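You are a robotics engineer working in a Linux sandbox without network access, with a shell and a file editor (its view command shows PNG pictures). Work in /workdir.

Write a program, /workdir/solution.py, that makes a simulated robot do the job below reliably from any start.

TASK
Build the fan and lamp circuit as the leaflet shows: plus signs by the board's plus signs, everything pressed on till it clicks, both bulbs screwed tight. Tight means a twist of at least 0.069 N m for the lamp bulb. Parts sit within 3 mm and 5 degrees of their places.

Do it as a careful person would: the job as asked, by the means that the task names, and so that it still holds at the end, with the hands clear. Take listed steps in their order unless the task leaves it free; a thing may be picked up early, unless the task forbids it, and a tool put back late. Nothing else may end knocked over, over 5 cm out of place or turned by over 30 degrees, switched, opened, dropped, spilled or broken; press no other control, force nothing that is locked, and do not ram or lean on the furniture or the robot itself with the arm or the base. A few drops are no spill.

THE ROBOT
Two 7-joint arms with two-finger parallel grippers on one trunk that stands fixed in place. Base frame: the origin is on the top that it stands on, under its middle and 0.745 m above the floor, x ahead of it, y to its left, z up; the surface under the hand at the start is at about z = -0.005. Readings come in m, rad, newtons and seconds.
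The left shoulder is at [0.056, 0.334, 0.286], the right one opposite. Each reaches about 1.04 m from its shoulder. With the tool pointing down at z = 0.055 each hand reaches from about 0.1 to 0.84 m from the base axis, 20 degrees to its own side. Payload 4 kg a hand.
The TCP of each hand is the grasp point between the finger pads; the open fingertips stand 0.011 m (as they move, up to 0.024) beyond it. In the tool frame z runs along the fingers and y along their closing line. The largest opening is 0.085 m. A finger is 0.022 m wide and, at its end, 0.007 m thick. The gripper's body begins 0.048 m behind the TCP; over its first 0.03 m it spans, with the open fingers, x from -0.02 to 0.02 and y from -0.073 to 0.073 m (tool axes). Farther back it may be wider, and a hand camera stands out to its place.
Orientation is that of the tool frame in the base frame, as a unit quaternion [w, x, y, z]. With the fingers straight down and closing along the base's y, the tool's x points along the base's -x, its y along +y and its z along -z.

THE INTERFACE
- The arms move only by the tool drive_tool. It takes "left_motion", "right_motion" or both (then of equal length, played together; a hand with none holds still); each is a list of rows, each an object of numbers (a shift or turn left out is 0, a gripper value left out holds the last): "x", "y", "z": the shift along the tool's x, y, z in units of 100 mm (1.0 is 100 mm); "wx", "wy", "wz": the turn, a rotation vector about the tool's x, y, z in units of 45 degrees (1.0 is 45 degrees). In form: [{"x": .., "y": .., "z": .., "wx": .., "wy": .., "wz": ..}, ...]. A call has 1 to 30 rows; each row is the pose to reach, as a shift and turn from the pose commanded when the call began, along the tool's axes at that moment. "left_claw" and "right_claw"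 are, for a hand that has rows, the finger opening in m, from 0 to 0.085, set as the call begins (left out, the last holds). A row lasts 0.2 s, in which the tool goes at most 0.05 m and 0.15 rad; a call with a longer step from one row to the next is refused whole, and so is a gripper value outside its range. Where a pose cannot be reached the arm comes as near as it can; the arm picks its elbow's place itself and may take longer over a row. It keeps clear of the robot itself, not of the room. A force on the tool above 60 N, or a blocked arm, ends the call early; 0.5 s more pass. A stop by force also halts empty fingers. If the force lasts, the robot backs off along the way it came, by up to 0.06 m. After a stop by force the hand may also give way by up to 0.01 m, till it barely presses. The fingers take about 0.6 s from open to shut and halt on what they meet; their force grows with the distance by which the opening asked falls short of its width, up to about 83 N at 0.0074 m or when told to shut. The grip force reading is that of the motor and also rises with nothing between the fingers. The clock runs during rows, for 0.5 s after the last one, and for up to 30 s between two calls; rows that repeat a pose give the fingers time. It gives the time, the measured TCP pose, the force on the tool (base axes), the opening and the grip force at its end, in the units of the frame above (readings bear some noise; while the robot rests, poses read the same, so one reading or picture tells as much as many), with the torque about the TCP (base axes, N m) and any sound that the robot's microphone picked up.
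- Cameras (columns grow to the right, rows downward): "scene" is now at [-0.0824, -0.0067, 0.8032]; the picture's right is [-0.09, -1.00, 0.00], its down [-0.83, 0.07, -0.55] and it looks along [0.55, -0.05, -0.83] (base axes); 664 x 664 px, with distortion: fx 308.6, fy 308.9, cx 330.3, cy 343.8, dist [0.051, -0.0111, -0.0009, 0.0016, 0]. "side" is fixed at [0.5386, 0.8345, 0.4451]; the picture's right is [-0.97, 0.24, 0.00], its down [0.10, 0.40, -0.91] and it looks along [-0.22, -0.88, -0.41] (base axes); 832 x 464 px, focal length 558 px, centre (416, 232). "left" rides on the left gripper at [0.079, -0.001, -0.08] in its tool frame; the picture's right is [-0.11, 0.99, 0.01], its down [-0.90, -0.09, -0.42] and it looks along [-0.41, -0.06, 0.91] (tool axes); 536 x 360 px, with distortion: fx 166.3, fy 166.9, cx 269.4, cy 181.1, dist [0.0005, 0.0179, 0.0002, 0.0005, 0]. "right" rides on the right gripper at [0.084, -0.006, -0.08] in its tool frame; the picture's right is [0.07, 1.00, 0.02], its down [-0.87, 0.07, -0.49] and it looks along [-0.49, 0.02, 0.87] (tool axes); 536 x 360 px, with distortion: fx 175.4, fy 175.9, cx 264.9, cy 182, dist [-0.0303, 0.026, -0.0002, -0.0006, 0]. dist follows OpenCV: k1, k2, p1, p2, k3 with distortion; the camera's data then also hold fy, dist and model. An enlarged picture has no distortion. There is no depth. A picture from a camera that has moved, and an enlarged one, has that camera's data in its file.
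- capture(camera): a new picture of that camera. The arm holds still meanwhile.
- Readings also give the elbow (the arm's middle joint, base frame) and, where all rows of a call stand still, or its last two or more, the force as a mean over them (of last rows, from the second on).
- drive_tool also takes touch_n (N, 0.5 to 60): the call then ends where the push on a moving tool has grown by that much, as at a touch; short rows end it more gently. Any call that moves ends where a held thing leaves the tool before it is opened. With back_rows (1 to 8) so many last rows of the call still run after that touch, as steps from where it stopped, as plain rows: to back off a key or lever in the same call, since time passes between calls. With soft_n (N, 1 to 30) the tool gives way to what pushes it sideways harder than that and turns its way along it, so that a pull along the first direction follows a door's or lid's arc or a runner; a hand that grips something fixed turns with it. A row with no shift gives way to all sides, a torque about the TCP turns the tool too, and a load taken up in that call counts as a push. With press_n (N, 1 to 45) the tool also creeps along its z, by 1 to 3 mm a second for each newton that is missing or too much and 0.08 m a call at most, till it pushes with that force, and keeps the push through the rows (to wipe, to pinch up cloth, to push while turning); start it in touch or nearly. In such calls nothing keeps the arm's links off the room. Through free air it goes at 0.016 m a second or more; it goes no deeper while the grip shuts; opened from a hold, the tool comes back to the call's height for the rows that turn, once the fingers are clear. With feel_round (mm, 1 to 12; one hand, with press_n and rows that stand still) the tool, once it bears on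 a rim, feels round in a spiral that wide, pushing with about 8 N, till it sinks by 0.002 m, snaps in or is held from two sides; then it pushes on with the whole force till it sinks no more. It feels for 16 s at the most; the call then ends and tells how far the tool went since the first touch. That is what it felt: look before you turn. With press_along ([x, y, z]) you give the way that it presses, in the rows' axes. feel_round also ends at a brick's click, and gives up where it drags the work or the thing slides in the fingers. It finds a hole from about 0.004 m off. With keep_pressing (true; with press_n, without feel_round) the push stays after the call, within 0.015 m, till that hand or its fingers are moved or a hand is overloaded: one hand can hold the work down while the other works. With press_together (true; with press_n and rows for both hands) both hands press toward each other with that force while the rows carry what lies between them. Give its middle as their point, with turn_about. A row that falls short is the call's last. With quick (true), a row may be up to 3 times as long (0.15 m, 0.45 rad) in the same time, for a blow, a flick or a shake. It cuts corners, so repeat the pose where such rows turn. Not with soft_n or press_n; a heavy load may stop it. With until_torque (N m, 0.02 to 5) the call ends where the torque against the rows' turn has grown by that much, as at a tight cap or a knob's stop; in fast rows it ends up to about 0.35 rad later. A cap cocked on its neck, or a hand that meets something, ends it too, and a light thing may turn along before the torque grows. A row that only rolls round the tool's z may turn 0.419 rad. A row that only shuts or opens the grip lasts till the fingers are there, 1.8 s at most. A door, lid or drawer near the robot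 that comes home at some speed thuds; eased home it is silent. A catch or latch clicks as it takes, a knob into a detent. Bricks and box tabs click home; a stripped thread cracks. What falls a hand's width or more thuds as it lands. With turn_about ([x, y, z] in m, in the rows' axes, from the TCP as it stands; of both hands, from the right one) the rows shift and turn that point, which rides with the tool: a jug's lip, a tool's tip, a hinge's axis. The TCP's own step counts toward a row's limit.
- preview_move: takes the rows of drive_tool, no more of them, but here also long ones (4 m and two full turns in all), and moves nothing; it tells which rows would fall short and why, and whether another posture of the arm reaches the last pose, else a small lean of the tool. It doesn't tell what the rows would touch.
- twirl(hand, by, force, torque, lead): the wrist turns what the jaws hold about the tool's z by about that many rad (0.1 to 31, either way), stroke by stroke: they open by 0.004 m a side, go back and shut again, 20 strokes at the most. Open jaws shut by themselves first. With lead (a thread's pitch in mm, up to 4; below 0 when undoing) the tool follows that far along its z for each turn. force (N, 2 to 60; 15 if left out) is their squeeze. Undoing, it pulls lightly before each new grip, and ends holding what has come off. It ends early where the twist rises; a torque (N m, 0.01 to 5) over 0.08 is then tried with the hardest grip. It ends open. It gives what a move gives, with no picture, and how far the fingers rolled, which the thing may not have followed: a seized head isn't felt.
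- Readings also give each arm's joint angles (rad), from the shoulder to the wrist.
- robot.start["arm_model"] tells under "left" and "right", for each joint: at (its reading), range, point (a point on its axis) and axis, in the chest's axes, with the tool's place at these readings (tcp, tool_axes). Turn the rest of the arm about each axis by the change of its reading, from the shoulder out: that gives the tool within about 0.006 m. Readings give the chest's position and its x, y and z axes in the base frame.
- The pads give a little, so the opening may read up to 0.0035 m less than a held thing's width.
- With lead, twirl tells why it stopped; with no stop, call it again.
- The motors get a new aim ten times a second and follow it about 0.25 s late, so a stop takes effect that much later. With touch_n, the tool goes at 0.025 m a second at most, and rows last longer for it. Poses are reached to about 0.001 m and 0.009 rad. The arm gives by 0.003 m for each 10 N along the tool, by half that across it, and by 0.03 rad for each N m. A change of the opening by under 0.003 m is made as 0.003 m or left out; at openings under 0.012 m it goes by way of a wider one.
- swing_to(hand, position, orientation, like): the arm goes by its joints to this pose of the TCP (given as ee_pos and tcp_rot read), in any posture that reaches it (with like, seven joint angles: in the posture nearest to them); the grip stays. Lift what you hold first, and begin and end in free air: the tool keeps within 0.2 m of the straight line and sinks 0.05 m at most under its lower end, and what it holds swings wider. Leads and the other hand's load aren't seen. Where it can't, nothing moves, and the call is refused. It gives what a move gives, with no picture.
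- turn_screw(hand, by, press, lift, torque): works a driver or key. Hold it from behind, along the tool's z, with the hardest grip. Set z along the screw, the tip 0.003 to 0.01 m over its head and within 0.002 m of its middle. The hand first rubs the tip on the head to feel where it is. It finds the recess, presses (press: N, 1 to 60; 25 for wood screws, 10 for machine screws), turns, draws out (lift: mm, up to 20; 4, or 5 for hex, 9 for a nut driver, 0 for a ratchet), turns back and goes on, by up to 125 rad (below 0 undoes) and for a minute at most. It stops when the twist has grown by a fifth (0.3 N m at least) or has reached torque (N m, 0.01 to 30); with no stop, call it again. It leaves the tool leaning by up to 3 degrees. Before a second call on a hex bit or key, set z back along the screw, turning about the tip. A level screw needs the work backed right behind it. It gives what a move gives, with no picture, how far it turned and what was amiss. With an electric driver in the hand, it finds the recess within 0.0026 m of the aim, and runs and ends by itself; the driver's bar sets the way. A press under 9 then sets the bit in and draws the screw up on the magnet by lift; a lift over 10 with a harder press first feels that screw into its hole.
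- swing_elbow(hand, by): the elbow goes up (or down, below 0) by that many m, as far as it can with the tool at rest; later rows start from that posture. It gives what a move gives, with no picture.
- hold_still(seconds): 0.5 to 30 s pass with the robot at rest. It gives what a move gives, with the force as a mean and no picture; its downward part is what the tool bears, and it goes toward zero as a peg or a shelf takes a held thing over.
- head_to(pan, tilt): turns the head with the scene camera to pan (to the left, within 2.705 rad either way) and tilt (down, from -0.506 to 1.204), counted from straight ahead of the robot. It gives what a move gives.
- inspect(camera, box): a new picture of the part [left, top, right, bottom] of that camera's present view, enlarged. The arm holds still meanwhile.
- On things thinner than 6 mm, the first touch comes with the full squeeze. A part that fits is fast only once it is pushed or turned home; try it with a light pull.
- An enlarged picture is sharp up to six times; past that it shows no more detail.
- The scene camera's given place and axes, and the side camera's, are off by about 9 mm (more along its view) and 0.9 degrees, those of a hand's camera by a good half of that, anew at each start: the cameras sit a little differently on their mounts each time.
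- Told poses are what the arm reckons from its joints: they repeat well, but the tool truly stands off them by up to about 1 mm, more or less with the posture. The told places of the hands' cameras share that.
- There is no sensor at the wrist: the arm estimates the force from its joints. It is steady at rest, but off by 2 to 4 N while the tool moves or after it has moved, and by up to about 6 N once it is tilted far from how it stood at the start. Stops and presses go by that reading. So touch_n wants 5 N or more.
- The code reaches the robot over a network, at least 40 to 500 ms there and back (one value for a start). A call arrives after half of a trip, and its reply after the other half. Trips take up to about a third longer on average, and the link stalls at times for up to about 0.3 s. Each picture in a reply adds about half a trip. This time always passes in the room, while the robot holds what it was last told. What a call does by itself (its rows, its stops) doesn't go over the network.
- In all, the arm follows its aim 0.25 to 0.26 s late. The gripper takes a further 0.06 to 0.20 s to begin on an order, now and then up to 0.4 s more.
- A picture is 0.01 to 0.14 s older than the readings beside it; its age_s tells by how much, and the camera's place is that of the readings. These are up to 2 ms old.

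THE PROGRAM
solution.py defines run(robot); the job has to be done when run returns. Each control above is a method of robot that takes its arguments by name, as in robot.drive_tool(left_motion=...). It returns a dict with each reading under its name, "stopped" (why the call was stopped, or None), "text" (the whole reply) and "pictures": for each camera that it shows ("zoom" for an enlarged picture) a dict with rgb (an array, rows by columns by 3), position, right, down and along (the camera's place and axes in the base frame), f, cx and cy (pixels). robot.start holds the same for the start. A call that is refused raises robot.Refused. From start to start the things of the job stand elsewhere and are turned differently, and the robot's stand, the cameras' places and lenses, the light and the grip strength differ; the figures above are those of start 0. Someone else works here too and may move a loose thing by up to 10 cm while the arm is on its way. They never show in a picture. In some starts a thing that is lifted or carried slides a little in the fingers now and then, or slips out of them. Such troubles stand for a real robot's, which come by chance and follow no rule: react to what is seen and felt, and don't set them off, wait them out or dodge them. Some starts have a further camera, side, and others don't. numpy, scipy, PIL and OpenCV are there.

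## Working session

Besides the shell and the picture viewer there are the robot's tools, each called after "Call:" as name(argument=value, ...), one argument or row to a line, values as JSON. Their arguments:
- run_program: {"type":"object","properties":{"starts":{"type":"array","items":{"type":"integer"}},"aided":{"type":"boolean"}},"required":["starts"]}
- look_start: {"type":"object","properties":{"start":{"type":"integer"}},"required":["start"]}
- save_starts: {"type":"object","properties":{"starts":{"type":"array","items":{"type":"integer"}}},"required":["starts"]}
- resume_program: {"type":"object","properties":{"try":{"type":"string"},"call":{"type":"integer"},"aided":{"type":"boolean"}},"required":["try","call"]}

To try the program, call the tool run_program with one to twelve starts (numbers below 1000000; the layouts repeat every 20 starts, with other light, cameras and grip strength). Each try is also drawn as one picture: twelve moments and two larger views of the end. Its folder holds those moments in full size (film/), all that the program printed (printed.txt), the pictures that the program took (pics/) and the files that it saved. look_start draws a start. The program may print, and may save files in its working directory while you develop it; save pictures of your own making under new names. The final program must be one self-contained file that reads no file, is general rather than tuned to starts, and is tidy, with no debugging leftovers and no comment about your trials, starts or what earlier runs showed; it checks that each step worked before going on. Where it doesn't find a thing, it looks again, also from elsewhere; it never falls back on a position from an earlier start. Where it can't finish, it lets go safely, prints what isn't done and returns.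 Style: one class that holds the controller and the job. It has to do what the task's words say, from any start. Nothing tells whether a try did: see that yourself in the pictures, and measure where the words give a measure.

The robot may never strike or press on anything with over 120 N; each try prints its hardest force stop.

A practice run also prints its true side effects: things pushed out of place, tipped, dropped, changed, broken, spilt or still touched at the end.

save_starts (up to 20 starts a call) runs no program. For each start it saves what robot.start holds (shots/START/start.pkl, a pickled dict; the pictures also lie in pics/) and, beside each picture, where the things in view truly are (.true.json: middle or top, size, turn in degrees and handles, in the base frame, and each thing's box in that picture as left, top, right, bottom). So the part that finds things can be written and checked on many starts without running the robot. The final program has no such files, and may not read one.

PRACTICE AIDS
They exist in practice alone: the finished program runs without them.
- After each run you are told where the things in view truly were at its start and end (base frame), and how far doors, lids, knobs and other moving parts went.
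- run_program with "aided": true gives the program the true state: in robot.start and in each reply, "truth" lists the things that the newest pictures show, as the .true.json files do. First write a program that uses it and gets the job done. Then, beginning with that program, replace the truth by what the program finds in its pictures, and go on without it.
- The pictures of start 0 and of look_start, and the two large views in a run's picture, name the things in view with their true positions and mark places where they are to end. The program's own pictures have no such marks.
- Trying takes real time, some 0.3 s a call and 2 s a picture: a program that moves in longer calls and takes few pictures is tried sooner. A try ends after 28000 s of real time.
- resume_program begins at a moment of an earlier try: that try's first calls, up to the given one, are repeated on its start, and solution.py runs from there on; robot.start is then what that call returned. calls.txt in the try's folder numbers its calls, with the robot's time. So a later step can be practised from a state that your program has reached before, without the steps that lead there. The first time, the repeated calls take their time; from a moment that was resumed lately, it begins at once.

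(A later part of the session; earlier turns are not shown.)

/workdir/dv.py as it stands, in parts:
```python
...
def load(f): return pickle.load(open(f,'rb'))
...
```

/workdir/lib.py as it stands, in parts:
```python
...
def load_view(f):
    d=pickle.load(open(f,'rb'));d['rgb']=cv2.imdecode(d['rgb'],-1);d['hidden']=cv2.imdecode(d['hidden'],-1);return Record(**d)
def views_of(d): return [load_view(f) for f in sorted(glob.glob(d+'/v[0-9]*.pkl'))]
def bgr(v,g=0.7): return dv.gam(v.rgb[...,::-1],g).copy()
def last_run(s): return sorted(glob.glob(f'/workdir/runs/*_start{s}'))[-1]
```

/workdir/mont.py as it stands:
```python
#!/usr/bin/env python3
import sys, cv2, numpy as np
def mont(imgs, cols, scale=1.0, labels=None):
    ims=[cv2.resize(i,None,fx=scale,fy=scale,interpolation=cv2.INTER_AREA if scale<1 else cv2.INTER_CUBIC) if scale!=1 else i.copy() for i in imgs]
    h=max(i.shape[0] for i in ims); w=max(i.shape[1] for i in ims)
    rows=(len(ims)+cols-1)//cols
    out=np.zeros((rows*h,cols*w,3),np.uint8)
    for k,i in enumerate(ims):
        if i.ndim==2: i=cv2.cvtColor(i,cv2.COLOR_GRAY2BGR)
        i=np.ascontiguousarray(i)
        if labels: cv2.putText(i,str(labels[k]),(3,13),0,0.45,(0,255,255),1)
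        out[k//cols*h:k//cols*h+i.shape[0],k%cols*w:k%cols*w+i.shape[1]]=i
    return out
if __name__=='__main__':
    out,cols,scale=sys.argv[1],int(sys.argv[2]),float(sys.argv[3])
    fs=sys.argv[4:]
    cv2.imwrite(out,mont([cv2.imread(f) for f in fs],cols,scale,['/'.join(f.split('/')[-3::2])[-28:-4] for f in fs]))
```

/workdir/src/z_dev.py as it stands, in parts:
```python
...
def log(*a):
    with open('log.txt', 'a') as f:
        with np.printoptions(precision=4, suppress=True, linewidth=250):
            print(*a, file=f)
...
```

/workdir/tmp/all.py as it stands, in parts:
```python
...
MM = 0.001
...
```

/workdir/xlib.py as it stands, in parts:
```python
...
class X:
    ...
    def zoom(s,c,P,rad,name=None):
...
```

Call:
run_program(
  starts=[101,102,103,104,105,106,107,108,109,110,111,112],
  aided=true,
)

```text
start 101: the program ran to its end; ended at 238 s after 123 calls; force stops 0; side effects: none; picture: runs/012_start101/film.png
truly, at the start (base frame, m): bridge block middle [0.452, 0.039, 0.003], turned 178.0 degrees; bridge block middle [0.245, 0.166, 0.003], turned -168.0 degrees; bridge block middle [0.083, -0.246, 0.003], turned 24.0 degrees; fuse block middle [0.423, -0.396, 0.006], turned -92.0 degrees; diode block middle [0.364, 0.077, 0.006], turned 120.0 degrees; resistor block middle [0.185, -0.028, 0.006], turned 16.0 degrees; resistor block middle [0.36, 0.296, 0.006], turned 126.0 degrees; capacitor block middle [0.308, -0.399, 0.006], turned 147.0 degrees; buzzer block middle [0.099, -0.48, 0.008], turned -126.0 degrees; lamp block middle [0.172, -0.432, 0.008], turned 123.0 degrees; lamp block middle [0.337, -0.513, 0.008], turned 65.0 degrees; motor block middle [0.165, -0.356, 0.006], turned 22.0 degrees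; lamp bulb middle [0.518, -0.428, 0.005], turned 143.0 degrees; lamp bulb middle [0.508, 0.149, 0.005], turned 95.0 degrees; fan middle [0.128, 0.117, 0.008], turned -88.0 degrees; power pack middle [0.406, 0.182, 0.01], turned -80.0 degrees
truly, at the end (base frame, m): bridge block middle [0.452, 0.039, 0.003], turned 178.0 degrees; bridge block middle [0.245, 0.166, 0.003], turned -168.0 degrees; bridge block middle [0.083, -0.246, 0.003], turned 24.0 degrees; fuse block middle [0.423, -0.396, 0.006], turned -92.0 degrees; diode block middle [0.364, 0.077, 0.006], turned 120.0 degrees; resistor block middle [0.185, -0.028, 0.006], turned 16.0 degrees; resistor block middle [0.36, 0.296, 0.006], turned 126.0 degrees; capacitor block middle [0.308, -0.399, 0.006], turned 147.0 degrees; buzzer block middle [0.099, -0.48, 0.008], turned -126.0 degrees; lamp block middle [0.172, -0.432, 0.008], turned 123.0 degrees; lamp block middle [0.337, -0.513, 0.008], turned 65.0 degrees; motor block middle [0.165, -0.356, 0.006], turned 22.0 degrees; lamp bulb middle [0.518, -0.428, 0.005], turned 143.0 degrees; lamp bulb middle [0.508, 0.149, 0.005], turned 95.0 degrees; fan middle [0.128, 0.117, 0.008], turned -88.0 degrees; power pack middle [0.406, 0.182, 0.01], turned -80.0 degrees

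start 102: the program ran to its end; ended at 260 s after 122 calls; force stops 0; side effects: none; picture: runs/012_start102/film.png
truly, at the start (base frame, m): bridge block middle [0.361, 0.348, 0.005], turned 53.0 degrees; bridge block middle [0.409, -0.483, 0.005], turned 59.0 degrees; bridge block middle [0.517, 0.245, 0.005], turned 67.0 degrees; fuse block middle [0.097, -0.083, 0.007], turned 42.0 degrees; diode block middle [0.136, 0.25, 0.008], turned -15.0 degrees; resistor block middle [0.436, -0.333, 0.008], turned -167.0 degrees; resistor block middle [0.177, 0.06, 0.008], turned 61.0 degrees; capacitor block middle [0.331, -0.373, 0.008], turned 145.0 degrees; buzzer block middle [0.323, -0.29, 0.01], turned -84.0 degrees; lamp block middle [0.649, -0.293, 0.009], turned -97.0 degrees; lamp block middle [0.211, 0.157, 0.009], turned 32.0 degrees; motor block middle [0.004, 0.222, 0.008], turned -36.0 degrees; lamp bulb middle [0.485, -0.223, 0.007], turned 114.0 degrees; lamp bulb middle [0.35, 0.281, 0.007], turned -96.0 degrees; fan middle [0.161, -0.166, 0.009], turned -9.0 degrees; power pack middle [0.342, 0.203, 0.012], turned -124.0 degrees
truly, at the end (base frame, m): bridge block middle [0.361, 0.348, 0.005], turned 53.0 degrees; bridge block middle [0.409, -0.483, 0.005], turned 59.0 degrees; bridge block middle [0.517, 0.245, 0.005], turned 67.0 degrees; fuse block middle [0.097, -0.083, 0.007], turned 42.0 degrees; diode block middle [0.136, 0.25, 0.008], turned -15.0 degrees; resistor block middle [0.436, -0.333, 0.008], turned -167.0 degrees; resistor block middle [0.177, 0.06, 0.008], turned 61.0 degrees; capacitor block middle [0.331, -0.373, 0.008], turned 145.0 degrees; buzzer block middle [0.323, -0.29, 0.01], turned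 -84.0 degrees; lamp block middle [0.211, 0.157, 0.009], turned 32.0 degrees; motor block middle [0.004, 0.222, 0.008], turned -36.0 degrees; lamp bulb middle [0.485, -0.223, 0.007], turned 114.0 degrees; lamp bulb middle [0.35, 0.281, 0.007], turned -96.0 degrees; fan middle [0.161, -0.166, 0.009], turned -9.0 degrees; power pack middle [0.342, 0.203, 0.012], turned -124.0 degrees; leaflet middle [0.626, -0.067, 0.119], turned -86.0 degrees

start 103: the program ran to its end; ended at 248 s after 128 calls; force stops 0; side effects: none; picture: runs/012_start103/film.png
truly, at the start (base frame, m): bridge block middle [0.434, 0.376, 0.007], turned -74.0 degrees; bridge block middle [0.256, -0.143, 0.007], turned 66.0 degrees; bridge block middle [0.175, 0.138, 0.007], turned 103.0 degrees; fuse block middle [0.214, -0.285, 0.009], turned 48.0 degrees; diode block middle [0.16, 0.02, 0.01], turned 161.0 degrees; resistor block middle [0.492, 0.291, 0.01], turned -45.0 degrees; resistor block middle [0.552, -0.269, 0.01], turned 116.0 degrees; capacitor block middle [0.094, -0.239, 0.01], turned 107.0 degrees; buzzer block middle [0.336, -0.236, 0.012], turned 17.0 degrees; lamp block middle [0.425, 0.279, 0.011], turned 17.0 degrees; lamp block middle [0.289, 0.381, 0.011], turned -67.0 degrees; motor block middle [0.576, 0.384, 0.01], turned 108.0 degrees; lamp bulb middle [0.581, -0.317, 0.009], turned -109.0 degrees; lamp bulb middle [0.298, 0.281, 0.009], turned -144.0 degrees; fan middle [0.434, -0.243, 0.011], turned 15.0 degrees; power pack middle [0.367, -0.153, 0.014], turned 40.0 degrees
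truly, at the end (base frame, m): bridge block middle [0.434, 0.376, 0.007], turned -74.0 degrees; bridge block middle [0.256, -0.143, 0.007], turned 66.0 degrees; bridge block middle [0.175, 0.138, 0.007], turned 103.0 degrees; fuse block middle [0.214, -0.285, 0.009], turned 48.0 degrees; diode block middle [0.16, 0.02, 0.01], turned 161.0 degrees; resistor block middle [0.492, 0.291, 0.01], turned -45.0 degrees; resistor block middle [0.552, -0.269, 0.01], turned 116.0 degrees; capacitor block middle [0.094, -0.239, 0.01], turned 107.0 degrees; buzzer block middle [0.336, -0.236, 0.012], turned 17.0 degrees; lamp block middle [0.425, 0.279, 0.011], turned 17.0 degrees; lamp block middle [0.289, 0.381, 0.011], turned -67.0 degrees; motor block middle [0.576, 0.384, 0.01], turned 108.0 degrees; lamp bulb middle [0.581, -0.317, 0.009], turned -109.0 degrees; lamp bulb middle [0.298, 0.281, 0.009], turned -144.0 degrees; fan middle [0.434, -0.243, 0.011], turned 15.0 degrees; power pack middle [0.367, -0.153, 0.014], turned 40.0 degrees

start 104: the program ran to its end; ended at 235 s after 123 calls; force stops 0; side effects: none; picture: runs/012_start104/film.png
truly, at the start (base frame, m): bridge block middle [0.361, -0.346, -0.002], turned -22.0 degrees; bridge block middle [0.322, -0.473, -0.002], turned 98.0 degrees; bridge block middle [0.101, 0.027, -0.002], turned -153.0 degrees; fuse block middle [0.25, 0.217, 0.001], turned 98.0 degrees; diode block middle [0.445, -0.287, 0.001], turned 101.0 degrees; resistor block middle [0.249, 0.129, 0.001], turned -74.0 degrees; resistor block middle [0.292, 0.283, 0.001], turned 105.0 degrees; capacitor block middle [0.612, -0.316, 0.001], turned -37.0 degrees; buzzer block middle [0.155, -0.146, 0.003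], turned -140.0 degrees; lamp block middle [0.142, -0.244, 0.003], turned -76.0 degrees; lamp block middle [0.398, 0.099, 0.003], turned -153.0 degrees; motor block middle [0.613, -0.411, 0.001], turned -47.0 degrees; lamp bulb middle [0.519, -0.412, 0.0], turned -115.0 degrees; lamp bulb middle [0.369, 0.199, 0.0], turned -163.0 degrees; fan middle [0.184, -0.486, 0.003], turned 113.0 degrees; power pack middle [0.151, -0.02, 0.005], turned 9.0 degrees
truly, at the end (base frame, m): bridge block middle [0.361, -0.346, -0.002], turned -22.0 degrees; bridge block middle [0.322, -0.473, -0.002], turned 98.0 degrees; bridge block middle [0.101, 0.027, -0.002], turned -153.0 degrees; fuse block middle [0.25, 0.217, 0.001], turned 98.0 degrees; diode block middle [0.445, -0.287, 0.001], turned 101.0 degrees; resistor block middle [0.249, 0.129, 0.001], turned -74.0 degrees; resistor block middle [0.292, 0.283, 0.001], turned 105.0 degrees; capacitor block middle [0.612, -0.316, 0.001], turned -37.0 degrees; buzzer block middle [0.155, -0.146, 0.003], turned -140.0 degrees; lamp block middle [0.142, -0.244, 0.003], turned -76.0 degrees; lamp block middle [0.398, 0.099, 0.003], turned -153.0 degrees; motor block middle [0.613, -0.411, 0.001], turned -47.0 degrees; lamp bulb middle [0.519, -0.412, 0.0], turned -115.0 degrees; lamp bulb middle [0.369, 0.199, 0.0], turned -163.0 degrees; fan middle [0.184, -0.486, 0.003], turned 113.0 degrees; power pack middle [0.151, -0.02, 0.005], turned 9.0 degrees

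start 105: the program ran to its end; ended at 268 s after 126 calls; force stops 0; side effects: none; picture: runs/012_start105/film.png
truly, at the start (base frame, m): bridge block middle [0.174, -0.133, 0.005], turned 87.0 degrees; bridge block middle [0.226, 0.035, 0.005], turned -91.0 degrees; bridge block middle [0.461, 0.21, 0.005], turned -144.0 degrees; fuse block middle [0.203, -0.392, 0.007], turned 44.0 degrees; diode block middle [0.286, 0.169, 0.008], turned 148.0 degrees; resistor block middle [0.163, -0.045, 0.008], turned -71.0 degrees; resistor block middle [0.164, -0.322, 0.008], turned -56.0 degrees; capacitor block middle [0.214, -0.221, 0.008], turned -166.0 degrees; buzzer block middle [0.361, -0.43, 0.01], turned -143.0 degrees; lamp block middle [0.309, 0.072, 0.009], turned 146.0 degrees; lamp block middle [0.428, -0.579, 0.009], turned 11.0 degrees; motor block middle [0.505, -0.215, 0.008], turned 101.0 degrees; lamp bulb middle [0.293, -0.37, 0.007], turned -43.0 degrees; lamp bulb middle [0.433, 0.095, 0.007], turned -122.0 degrees; fan middle [0.313, -0.538, 0.009], turned 176.0 degrees; power pack middle [0.538, 0.012, 0.012], turned -24.0 degrees
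truly, at the end (base frame, m): bridge block middle [0.174, -0.133, 0.005], turned 87.0 degrees; bridge block middle [0.226, 0.035, 0.005], turned -91.0 degrees; bridge block middle [0.461, 0.21, 0.005], turned -144.0 degrees; fuse block middle [0.203, -0.392, 0.007], turned 44.0 degrees; diode block middle [0.286, 0.169, 0.008], turned 148.0 degrees; resistor block middle [0.163, -0.045, 0.008], turned -71.0 degrees; resistor block middle [0.164, -0.322, 0.008], turned -56.0 degrees; capacitor block middle [0.214, -0.221, 0.008], turned -166.0 degrees; buzzer block middle [0.361, -0.43, 0.01], turned -143.0 degrees; lamp block middle [0.309, 0.072, 0.009], turned 146.0 degrees; lamp block middle [0.428, -0.579, 0.009], turned 11.0 degrees; motor block middle [0.505, -0.215, 0.008], turned 101.0 degrees; lamp bulb middle [0.293, -0.37, 0.007], turned -43.0 degrees; lamp bulb middle [0.433, 0.095, 0.007], turned -122.0 degrees; fan middle [0.313, -0.538, 0.009], turned 176.0 degrees; power pack middle [0.538, 0.012, 0.012], turned -24.0 degrees

start 106: the program ran to its end; ended at 232 s after 123 calls; force stops 0; side effects: none; picture: runs/012_start106/film.png
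truly, at the start (base frame, m): bridge block middle [0.346, -0.311, 0.0], turned 119.0 degrees; bridge block middle [0.259, -0.271, 0.0], turned 133.0 degrees; bridge block middle [0.282, -0.372, 0.0], turned -29.0 degrees; fuse block middle [0.511, -0.428, 0.002], turned 113.0 degrees; diode block middle [0.181, 0.261, 0.003], turned 91.0 degrees; resistor block middle [-0.011, 0.231, 0.003], turned -164.0 degrees; resistor block middle [0.445, 0.325, 0.003], turned -122.0 degrees; capacitor block middle [0.326, 0.29, 0.003], turned 108.0 degrees; buzzer block middle [-0.051, -0.226, 0.005], turned -86.0 degrees; lamp block middle [0.082, -0.201, 0.004], turned 170.0 degrees; lamp block middle [0.451, 0.442, 0.004], turned -3.0 degrees; motor block middle [0.538, 0.302, 0.003], turned 122.0 degrees; lamp bulb middle [0.379, -0.2, 0.002], turned 160.0 degrees; lamp bulb middle [0.34, 0.363, 0.002], turned -139.0 degrees; fan middle [0.069, -0.117, 0.004], turned -98.0 degrees; power pack middle [0.343, 0.198, 0.007], turned 54.0 degrees
truly, at the end (base frame, m): bridge block middle [0.346, -0.311, 0.0], turned 119.0 degrees; bridge block middle [0.259, -0.271, 0.0], turned 133.0 degrees; bridge block middle [0.282, -0.372, 0.0], turned -29.0 degrees; fuse block middle [0.511, -0.428, 0.002], turned 113.0 degrees; diode block middle [0.181, 0.261, 0.003], turned 91.0 degrees; resistor block middle [-0.011, 0.231, 0.003], turned -164.0 degrees; resistor block middle [0.445, 0.325, 0.003], turned -122.0 degrees; capacitor block middle [0.326, 0.29, 0.003], turned 108.0 degrees; buzzer block middle [-0.051, -0.226, 0.005], turned -86.0 degrees; lamp block middle [0.082, -0.201, 0.004], turned 170.0 degrees; lamp block middle [0.451, 0.442, 0.004], turned -3.0 degrees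; motor block middle [0.538, 0.302, 0.003], turned 122.0 degrees; lamp bulb middle [0.379, -0.2, 0.002], turned 160.0 degrees; lamp bulb middle [0.34, 0.363, 0.002], turned -139.0 degrees; fan middle [0.069, -0.117, 0.004], turned -98.0 degrees; power pack middle [0.343, 0.198, 0.007], turned 54.0 degrees

start 107: the program ran to its end; ended at 272 s after 126 calls; force stops 0; side effects: none; picture: runs/012_start107/film.png
truly, at the start (base frame, m): bridge block middle [0.124, 0.215, 0.004], turned 83.0 degrees; bridge block middle [0.249, 0.124, 0.004], turned -105.0 degrees; bridge block middle [0.442, 0.232, 0.004], turned 108.0 degrees; fuse block middle [0.357, 0.282, 0.006], turned -78.0 degrees; diode block middle [0.36, -0.295, 0.007], turned -58.0 degrees; resistor block middle [0.221, 0.223, 0.007], turned -20.0 degrees; resistor block middle [0.22, -0.065, 0.007], turned -83.0 degrees; capacitor block middle [0.113, -0.075, 0.007], turned 113.0 degrees; buzzer block middle [0.239, 0.315, 0.009], turned 139.0 degrees; lamp block middle [0.283, -0.247, 0.008], turned -61.0 degrees; lamp block middle [0.469, -0.235, 0.008], turned -144.0 degrees; motor block middle [0.473, 0.431, 0.007], turned -163.0 degrees; lamp bulb middle [0.266, -0.15, 0.006], turned -61.0 degrees; lamp bulb middle [0.53, 0.319, 0.006], turned 69.0 degrees; fan middle [0.457, -0.334, 0.008], turned 44.0 degrees; power pack middle [0.148, -0.303, 0.011], turned 29.0 degrees
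truly, at the end (base frame, m): bridge block middle [0.124, 0.215, 0.004], turned 83.0 degrees; bridge block middle [0.249, 0.124, 0.004], turned -105.0 degrees; bridge block middle [0.442, 0.232, 0.004], turned 108.0 degrees; fuse block middle [0.357, 0.282, 0.006], turned -78.0 degrees; diode block middle [0.36, -0.295, 0.007], turned -58.0 degrees; resistor block middle [0.221, 0.223, 0.007], turned -20.0 degrees; resistor block middle [0.22, -0.065, 0.007], turned -83.0 degrees; capacitor block middle [0.113, -0.075, 0.007], turned 113.0 degrees; buzzer block middle [0.239, 0.315, 0.009], turned 139.0 degrees; lamp block middle [0.283, -0.247, 0.008], turned -61.0 degrees; lamp block middle [0.469, -0.235, 0.008], turned -144.0 degrees; motor block middle [0.473, 0.431, 0.007], turned -163.0 degrees; lamp bulb middle [0.266, -0.15, 0.006], turned -61.0 degrees; lamp bulb middle [0.53, 0.319, 0.006], turned 69.0 degrees; fan middle [0.457, -0.334, 0.008], turned 44.0 degrees; power pack middle [0.148, -0.303, 0.011], turned 29.0 degrees

start 108: the program ran to its end; ended at 233 s after 125 calls; force stops 0; side effects: none; picture: runs/012_start108/film.png
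truly, at the start (base frame, m): bridge block middle [0.257, 0.227, 0.005], turned 179.0 degrees; bridge block middle [0.199, -0.26, 0.005], turned 98.0 degrees; bridge block middle [0.108, 0.097, 0.005], turned -178.0 degrees; fuse block middle [0.14, -0.234, 0.008], turned -56.0 degrees; diode block middle [0.398, -0.342, 0.008], turned 85.0 degrees; resistor block middle [0.417, -0.289, 0.008], turned 65.0 degrees; resistor block middle [0.352, 0.327, 0.008], turned -71.0 degrees; capacitor block middle [0.172, -0.17, 0.009], turned 45.0 degrees; buzzer block middle [0.558, 0.318, 0.011], turned 146.0 degrees; lamp block middle [0.381, -0.438, 0.01], turned -69.0 degrees; lamp block middle [0.176, 0.251, 0.01], turned -33.0 degrees; motor block middle [0.283, -0.366, 0.009], turned 180.0 degrees; lamp bulb middle [0.482, -0.352, 0.007], turned -82.0 degrees; lamp bulb middle [0.426, 0.335, 0.007], turned 107.0 degrees; fan middle [0.388, 0.214, 0.01], turned -87.0 degrees; power pack middle [0.493, 0.253, 0.013], turned 89.0 degrees
truly, at the end (base frame, m): bridge block middle [0.257, 0.227, 0.005], turned 179.0 degrees; bridge block middle [0.199, -0.26, 0.005], turned 98.0 degrees; bridge block middle [0.108, 0.097, 0.005], turned -178.0 degrees; fuse block middle [0.14, -0.234, 0.008], turned -56.0 degrees; diode block middle [0.398, -0.342, 0.008], turned 85.0 degrees; resistor block middle [0.417, -0.289, 0.008], turned 65.0 degrees; resistor block middle [0.352, 0.327, 0.008], turned -71.0 degrees; capacitor block middle [0.172, -0.17, 0.009], turned 45.0 degrees; buzzer block middle [0.558, 0.318, 0.011], turned 146.0 degrees; lamp block middle [0.381, -0.438, 0.01], turned -69.0 degrees; lamp block middle [0.176, 0.251, 0.01], turned -33.0 degrees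; motor block middle [0.283, -0.366, 0.009], turned 180.0 degrees; lamp bulb middle [0.482, -0.352, 0.007], turned -82.0 degrees; lamp bulb middle [0.426, 0.335, 0.007], turned 107.0 degrees; fan middle [0.388, 0.214, 0.01], turned -87.0 degrees; power pack middle [0.493, 0.253, 0.013], turned 89.0 degrees

start 109: the program ran to its end; ended at 212 s after 126 calls; force stops 0; side effects: none; picture: runs/012_start109/film.png
truly, at the start (base frame, m): bridge block middle [0.151, -0.154, 0.0], turned 109.0 degrees; bridge block middle [0.174, 0.166, 0.0], turned 91.0 degrees; bridge block middle [0.069, 0.112, 0.0], turned -51.0 degrees; fuse block middle [0.109, -0.211, 0.003], turned -69.0 degrees; diode block middle [0.297, -0.403, 0.003], turned -67.0 degrees; resistor block middle [0.352, 0.229, 0.003], turned -143.0 degrees; resistor block middle [0.222, 0.083, 0.003], turned 69.0 degrees; capacitor block middle [0.489, 0.36, 0.003], turned -23.0 degrees; buzzer block middle [0.133, 0.012, 0.005], turned -150.0 degrees; lamp block middle [0.439, 0.243, 0.005], turned 140.0 degrees; lamp block middle [0.288, -0.336, 0.005], turned -6.0 degrees; motor block middle [0.431, -0.283, 0.003], turned 122.0 degrees; lamp bulb middle [0.487, -0.419, 0.002], turned 134.0 degrees; lamp bulb middle [0.338, 0.332, 0.002], turned 57.0 degrees; fan middle [0.319, -0.266, 0.005], turned 152.0 degrees; power pack middle [0.599, -0.334, 0.007], turned -16.0 degrees
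truly, at the end (base frame, m): bridge block middle [0.151, -0.154, 0.0], turned 109.0 degrees; bridge block middle [0.174, 0.166, 0.0], turned 91.0 degrees; bridge block middle [0.069, 0.112, 0.0], turned -51.0 degrees; fuse block middle [0.109, -0.211, 0.003], turned -69.0 degrees; diode block middle [0.297, -0.403, 0.003], turned -67.0 degrees; resistor block middle [0.352, 0.229, 0.003], turned -143.0 degrees; resistor block middle [0.222, 0.083, 0.003], turned 69.0 degrees; capacitor block middle [0.489, 0.36, 0.003], turned -23.0 degrees; buzzer block middle [0.133, 0.012, 0.005], turned -150.0 degrees; lamp block middle [0.439, 0.243, 0.005], turned 140.0 degrees; lamp block middle [0.288, -0.336, 0.005], turned -6.0 degrees; motor block middle [0.431, -0.283, 0.003], turned 122.0 degrees; lamp bulb middle [0.487, -0.419, 0.002], turned 134.0 degrees; lamp bulb middle [0.338, 0.332, 0.002], turned 57.0 degrees; fan middle [0.319, -0.266, 0.005], turned 152.0 degrees; power pack middle [0.599, -0.334, 0.007], turned -16.0 degrees

start 110: the program ran to its end; ended at 207 s after 126 calls; force stops 0; side effects: none; picture: runs/012_start110/film.png
truly, at the start (base frame, m): bridge block middle [0.544, 0.297, 0.004], turned 179.0 degrees; bridge block middle [0.352, -0.292, 0.004], turned 44.0 degrees; bridge block middle [0.442, -0.338, 0.004], turned 106.0 degrees; fuse block middle [0.198, 0.214, 0.006], turned 180.0 degrees; diode block middle [0.438, -0.444, 0.007], turned 1.0 degrees; resistor block middle [0.223, -0.072, 0.007], turned -84.0 degrees; resistor block middle [0.467, -0.515, 0.007], turned -65.0 degrees; capacitor block middle [0.294, -0.277, 0.007], turned -72.0 degrees; buzzer block middle [0.277, -0.398, 0.009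], turned -108.0 degrees; lamp block middle [0.378, 0.202, 0.008], turned 126.0 degrees; lamp block middle [0.167, 0.163, 0.008], turned -59.0 degrees; motor block middle [0.251, 0.163, 0.007], turned -52.0 degrees; lamp bulb middle [0.509, -0.333, 0.006], turned 143.0 degrees; lamp bulb middle [0.437, 0.301, 0.006], turned 163.0 degrees; fan middle [0.527, -0.27, 0.008], turned 14.0 degrees; power pack middle [0.322, 0.305, 0.011], turned 3.0 degrees
truly, at the end (base frame, m): bridge block middle [0.544, 0.297, 0.004], turned 179.0 degrees; bridge block middle [0.352, -0.292, 0.004], turned 44.0 degrees; bridge block middle [0.442, -0.338, 0.004], turned 106.0 degrees; fuse block middle [0.198, 0.214, 0.006], turned 180.0 degrees; diode block middle [0.438, -0.444, 0.007], turned 1.0 degrees; resistor block middle [0.223, -0.072, 0.007], turned -84.0 degrees; resistor block middle [0.467, -0.515, 0.007], turned -65.0 degrees; capacitor block middle [0.294, -0.277, 0.007], turned -72.0 degrees; buzzer block middle [0.277, -0.398, 0.009], turned -108.0 degrees; lamp block middle [0.378, 0.202, 0.008], turned 126.0 degrees; lamp block middle [0.167, 0.163, 0.008], turned -59.0 degrees; motor block middle [0.251, 0.163, 0.007], turned -52.0 degrees; lamp bulb middle [0.509, -0.333, 0.006], turned 143.0 degrees; lamp bulb middle [0.437, 0.301, 0.006], turned 163.0 degrees; fan middle [0.527, -0.27, 0.008], turned 14.0 degrees; power pack middle [0.322, 0.305, 0.011], turned 3.0 degrees

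start 111: the program ran to its end; ended at 216 s after 123 calls; force stops 0; side effects: none; picture: runs/012_start111/film.png
truly, at the start (base frame, m): bridge block middle [0.148, -0.298, 0.007], turned 52.0 degrees; bridge block middle [0.029, -0.429, 0.007], turned 160.0 degrees; bridge block middle [0.163, -0.142, 0.007], turned 166.0 degrees; fuse block middle [0.247, -0.683, 0.01], turned 56.0 degrees; diode block middle [0.137, -0.007, 0.01], turned 50.0 degrees; resistor block middle [0.05, -0.193, 0.01], turned -43.0 degrees; resistor block middle [0.316, -0.581, 0.01], turned 17.0 degrees; capacitor block middle [0.128, -0.424, 0.01], turned -15.0 degrees; buzzer block middle [0.203, -0.272, 0.012], turned -2.0 degrees; lamp block middle [0.254, -0.047, 0.012], turned -114.0 degrees; lamp block middle [0.122, -0.211, 0.012], turned -56.0 degrees; motor block middle [0.102, -0.586, 0.01], turned 40.0 degrees; lamp bulb middle [0.387, -0.619, 0.009], turned -10.0 degrees; lamp bulb middle [0.497, -0.029, 0.009], turned 177.0 degrees; fan middle [0.389, -0.102, 0.012], turned -121.0 degrees; power pack middle [0.411, -0.713, 0.014], turned -67.0 degrees
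truly, at the end (base frame, m): bridge block middle [0.148, -0.298, 0.007], turned 52.0 degrees; bridge block middle [0.029, -0.429, 0.007], turned 160.0 degrees; bridge block middle [0.163, -0.142, 0.007], turned 166.0 degrees; fuse block middle [0.247, -0.683, 0.01], turned 56.0 degrees; diode block middle [0.137, -0.007, 0.01], turned 50.0 degrees; resistor block middle [0.05, -0.193, 0.01], turned -43.0 degrees; resistor block middle [0.316, -0.581, 0.01], turned 17.0 degrees; capacitor block middle [0.128, -0.424, 0.01], turned -15.0 degrees; buzzer block middle [0.203, -0.272, 0.012], turned -2.0 degrees; lamp block middle [0.254, -0.047, 0.012], turned -114.0 degrees; lamp block middle [0.122, -0.211, 0.012], turned -56.0 degrees; motor block middle [0.102, -0.586, 0.01], turned 40.0 degrees; lamp bulb middle [0.387, -0.619, 0.009], turned -10.0 degrees; lamp bulb middle [0.497, -0.029, 0.009], turned 177.0 degrees; fan middle [0.389, -0.102, 0.012], turned -121.0 degrees; power pack middle [0.411, -0.713, 0.014], turned -67.0 degrees

start 112: the program ran to its end; ended at 214 s after 122 calls; force stops 0; side effects: none; picture: runs/012_start112/film.png
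truly, at the start (base frame, m): bridge block middle [0.321, -0.282, 0.007], turned -166.0 degrees; bridge block middle [0.422, 0.255, 0.007], turned -149.0 degrees; bridge block middle [0.513, -0.336, 0.007], turned 29.0 degrees; fuse block middle [0.292, 0.227, 0.01], turned 105.0 degrees; diode block middle [0.175, 0.004, 0.01], turned -73.0 degrees; resistor block middle [0.359, -0.504, 0.01], turned -6.0 degrees; resistor block middle [0.167, -0.156, 0.01], turned 58.0 degrees; capacitor block middle [0.051, 0.225, 0.01], turned 154.0 degrees; buzzer block middle [0.088, 0.065, 0.012], turned 168.0 degrees; lamp block middle [0.619, 0.209, 0.012], turned 36.0 degrees; lamp block middle [0.175, -0.385, 0.012], turned 39.0 degrees; motor block middle [0.32, -0.374, 0.01], turned 174.0 degrees; lamp bulb middle [0.418, -0.42, 0.009], turned -91.0 degrees; lamp bulb middle [0.539, 0.242, 0.009], turned -93.0 degrees; fan middle [0.482, 0.198, 0.012], turned 37.0 degrees; power pack middle [0.45, -0.275, 0.015], turned 52.0 degrees
truly, at the end (base frame, m): bridge block middle [0.321, -0.282, 0.007], turned -166.0 degrees; bridge block middle [0.422, 0.255, 0.007], turned -149.0 degrees; bridge block middle [0.513, -0.336, 0.007], turned 29.0 degrees; fuse block middle [0.292, 0.227, 0.01], turned 105.0 degrees; diode block middle [0.175, 0.004, 0.01], turned -73.0 degrees; resistor block middle [0.359, -0.504, 0.01], turned -6.0 degrees; resistor block middle [0.167, -0.156, 0.01], turned 58.0 degrees; capacitor block middle [0.051, 0.225, 0.01], turned 154.0 degrees; buzzer block middle [0.088, 0.065, 0.012], turned 168.0 degrees; lamp block middle [0.619, 0.209, 0.012], turned 36.0 degrees; lamp block middle [0.175, -0.385, 0.012], turned 39.0 degrees; motor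 block middle [0.32, -0.374, 0.01], turned 174.0 degrees; lamp bulb middle [0.418, -0.42, 0.009], turned -91.0 degrees; lamp bulb middle [0.539, 0.242, 0.009], turned -93.0 degrees; fan middle [0.482, 0.198, 0.012], turned 37.0 degrees; power pack middle [0.45, -0.275, 0.015], turned 52.0 degrees
```

```bash
cd /workdir; cat > t3.py <<'EOF'
from lib import *
import sys
for d in sorted(glob.glob('runs/%s_start*'%sys.argv[1])):
    f=sorted(glob.glob(d+'/s0*.pkl'))
    if not f: print(d,'none');continue
    c=Record(**pickle.load(open(f[0],'rb')));T=[i[2] for i in c.index if i[0]=='zoom']
    tz=np.mean([[t['centre'][2]-t['size'][2]/2,t['foot_top_z'][0],t['foot_top_z'][1]-t['size'][2]] for t in T if t['tilt']==0])
    L=[max(t['size'][:2]) for t in T if 'block' in t['name']][0];P=[max(t['size'][:2]) for t in T if 'power' in t['name']]
    print(d[-3:],len(c.sightings),'table err %.2f'%((c.room.table-tz)/MM),'scale %.3f'%(c.board.scale/MM),'L %.1f'%(L/c.board.scale),P and 'P %.1f'%(P[0]/c.board.scale),len(T),len({tuple(t['centre']) for t in T}),[round(float(w[1]),2) for w in c.room.walls],[l.strip()[:60] for l in open(d+'/log.txt') if 'FAIL' in l or 'no station' in l or 'STOP' in l or 'REFUS' in l or 'real' in l])
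EOF
python3 t3.py 012
```

```text
101 12 table err 0.43 scale 1.054 L 47.5 P 58.8 27 16 [0.69, 0.71] ['real 176.6180775165558 160.12695169448853']
102 12 table err 0.44 scale 1.079 L 47.2 P 59.3 26 16 [0.6, 0.72] ['real 195.00108218193054 169.65948963165283']
103 12 table err 0.25 scale 0.951 L 47.3 P 58.9 30 16 [0.44, 0.74, 1.35] ['real 188.07885432243347 163.342041015625']
104 12 table err 0.73 scale 1.015 L 47.3 P 59.1 27 16 [0.71, 0.7] ['real 170.50857210159302 154.70433354377747']
105 12 table err 0.20 scale 1.022 L 47.0 P 58.7 30 16 [0.71, 0.74] ['real 192.61111903190613 175.9393858909607']
106 12 table err 1.00 scale 1.002 L 47.9 P 59.9 28 16 [0.51, 0.66] ['real 169.92010688781738 151.96152877807617']
107 12 table err 0.20 scale 0.970 L 47.4 P 58.8 29 16 [0.54] ['real 194.30768299102783 178.611652135849']
108 12 table err 0.39 scale 1.092 L 47.6 P 59.5 29 16 [0.52, 0.74] ['real 172.00066757202148 154.07027292251587']
109 12 table err -18.96 scale 0.999 L 45.0 P 57.1 31 16 [0.68, 0.73] ['real 161.91227650642395 144.569833278656']
110 12 table err -0.58 scale 1.044 L 46.9 P 59.4 31 16 [0.65, 0.74] ['real 164.31627202033997 145.06877970695496']
111 10 table err 22.00 scale 0.904 L 57.5 P 71.9 29 16 [0.94] ['real 175.68321824073792 148.74450945854187']
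112 12 table err 0.87 scale 1.090 L 47.7 P 59.6 27 16 [0.63, 0.73] ['real 158.97170400619507 141.459490776062']
```

```bash
cd /workdir && cat >> lib.py <<'EOF'
def state_of(d,i=0): return Record(**pickle.load(open(sorted(glob.glob(d+'/s[0-9]*.pkl'))[i],'rb')))
def vw(d,n): return load_view(f'{d}/v{n:04d}.pkl')
EOF
python3 - <<'EOF'
from lib import *
A=[]
for s in (109,111,110):
    d=last_run(s);c=state_of(d)
    V=[v for v in views_of(d) if v.n<60 and any(np.allclose(v.tool,sg.tool,atol=2e-3) for sg in c.sightings)]
    W=[i[1] for i in c.index if i[0]=='wide'][8:20]
    print(s,[l.strip() for l in open(d+'/log.txt') if l.startswith('board')],[len(sg.points) for sg in c.sightings])
    if s!=110:A+=[bgr(vw(d,n-1)) for n in W]
cv2.imwrite('tmp/a.png',mont(A,6,0.45))
EOF
```

```text
109 ['board [ 0.3625 -0.0617  0.0007] 0.00097', 'board [ 0.3663 -0.0637 -0.0124] 0.0009988978460655025 12'] [110, 111, 96, 95, 115, 114, 22, 117, 112, 111, 112, 111]
111 ['board [ 0.3306 -0.3895 -0.0253] 0.001005', 'board [ 0.328  -0.3644  0.0326] 0.0009043350272307016 10'] [84, 26, 75, 9, 87, 17, 13, 13, 19, 10]
110 ['board [ 0.3841 -0.0701  0.0052] 0.0010400000000000001', 'board [ 0.3785 -0.0724  0.009 ] 0.0010437543878444786 12'] [103, 116, 105, 111, 114, 108, 106, 113, 105, 102, 115, 111]
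```

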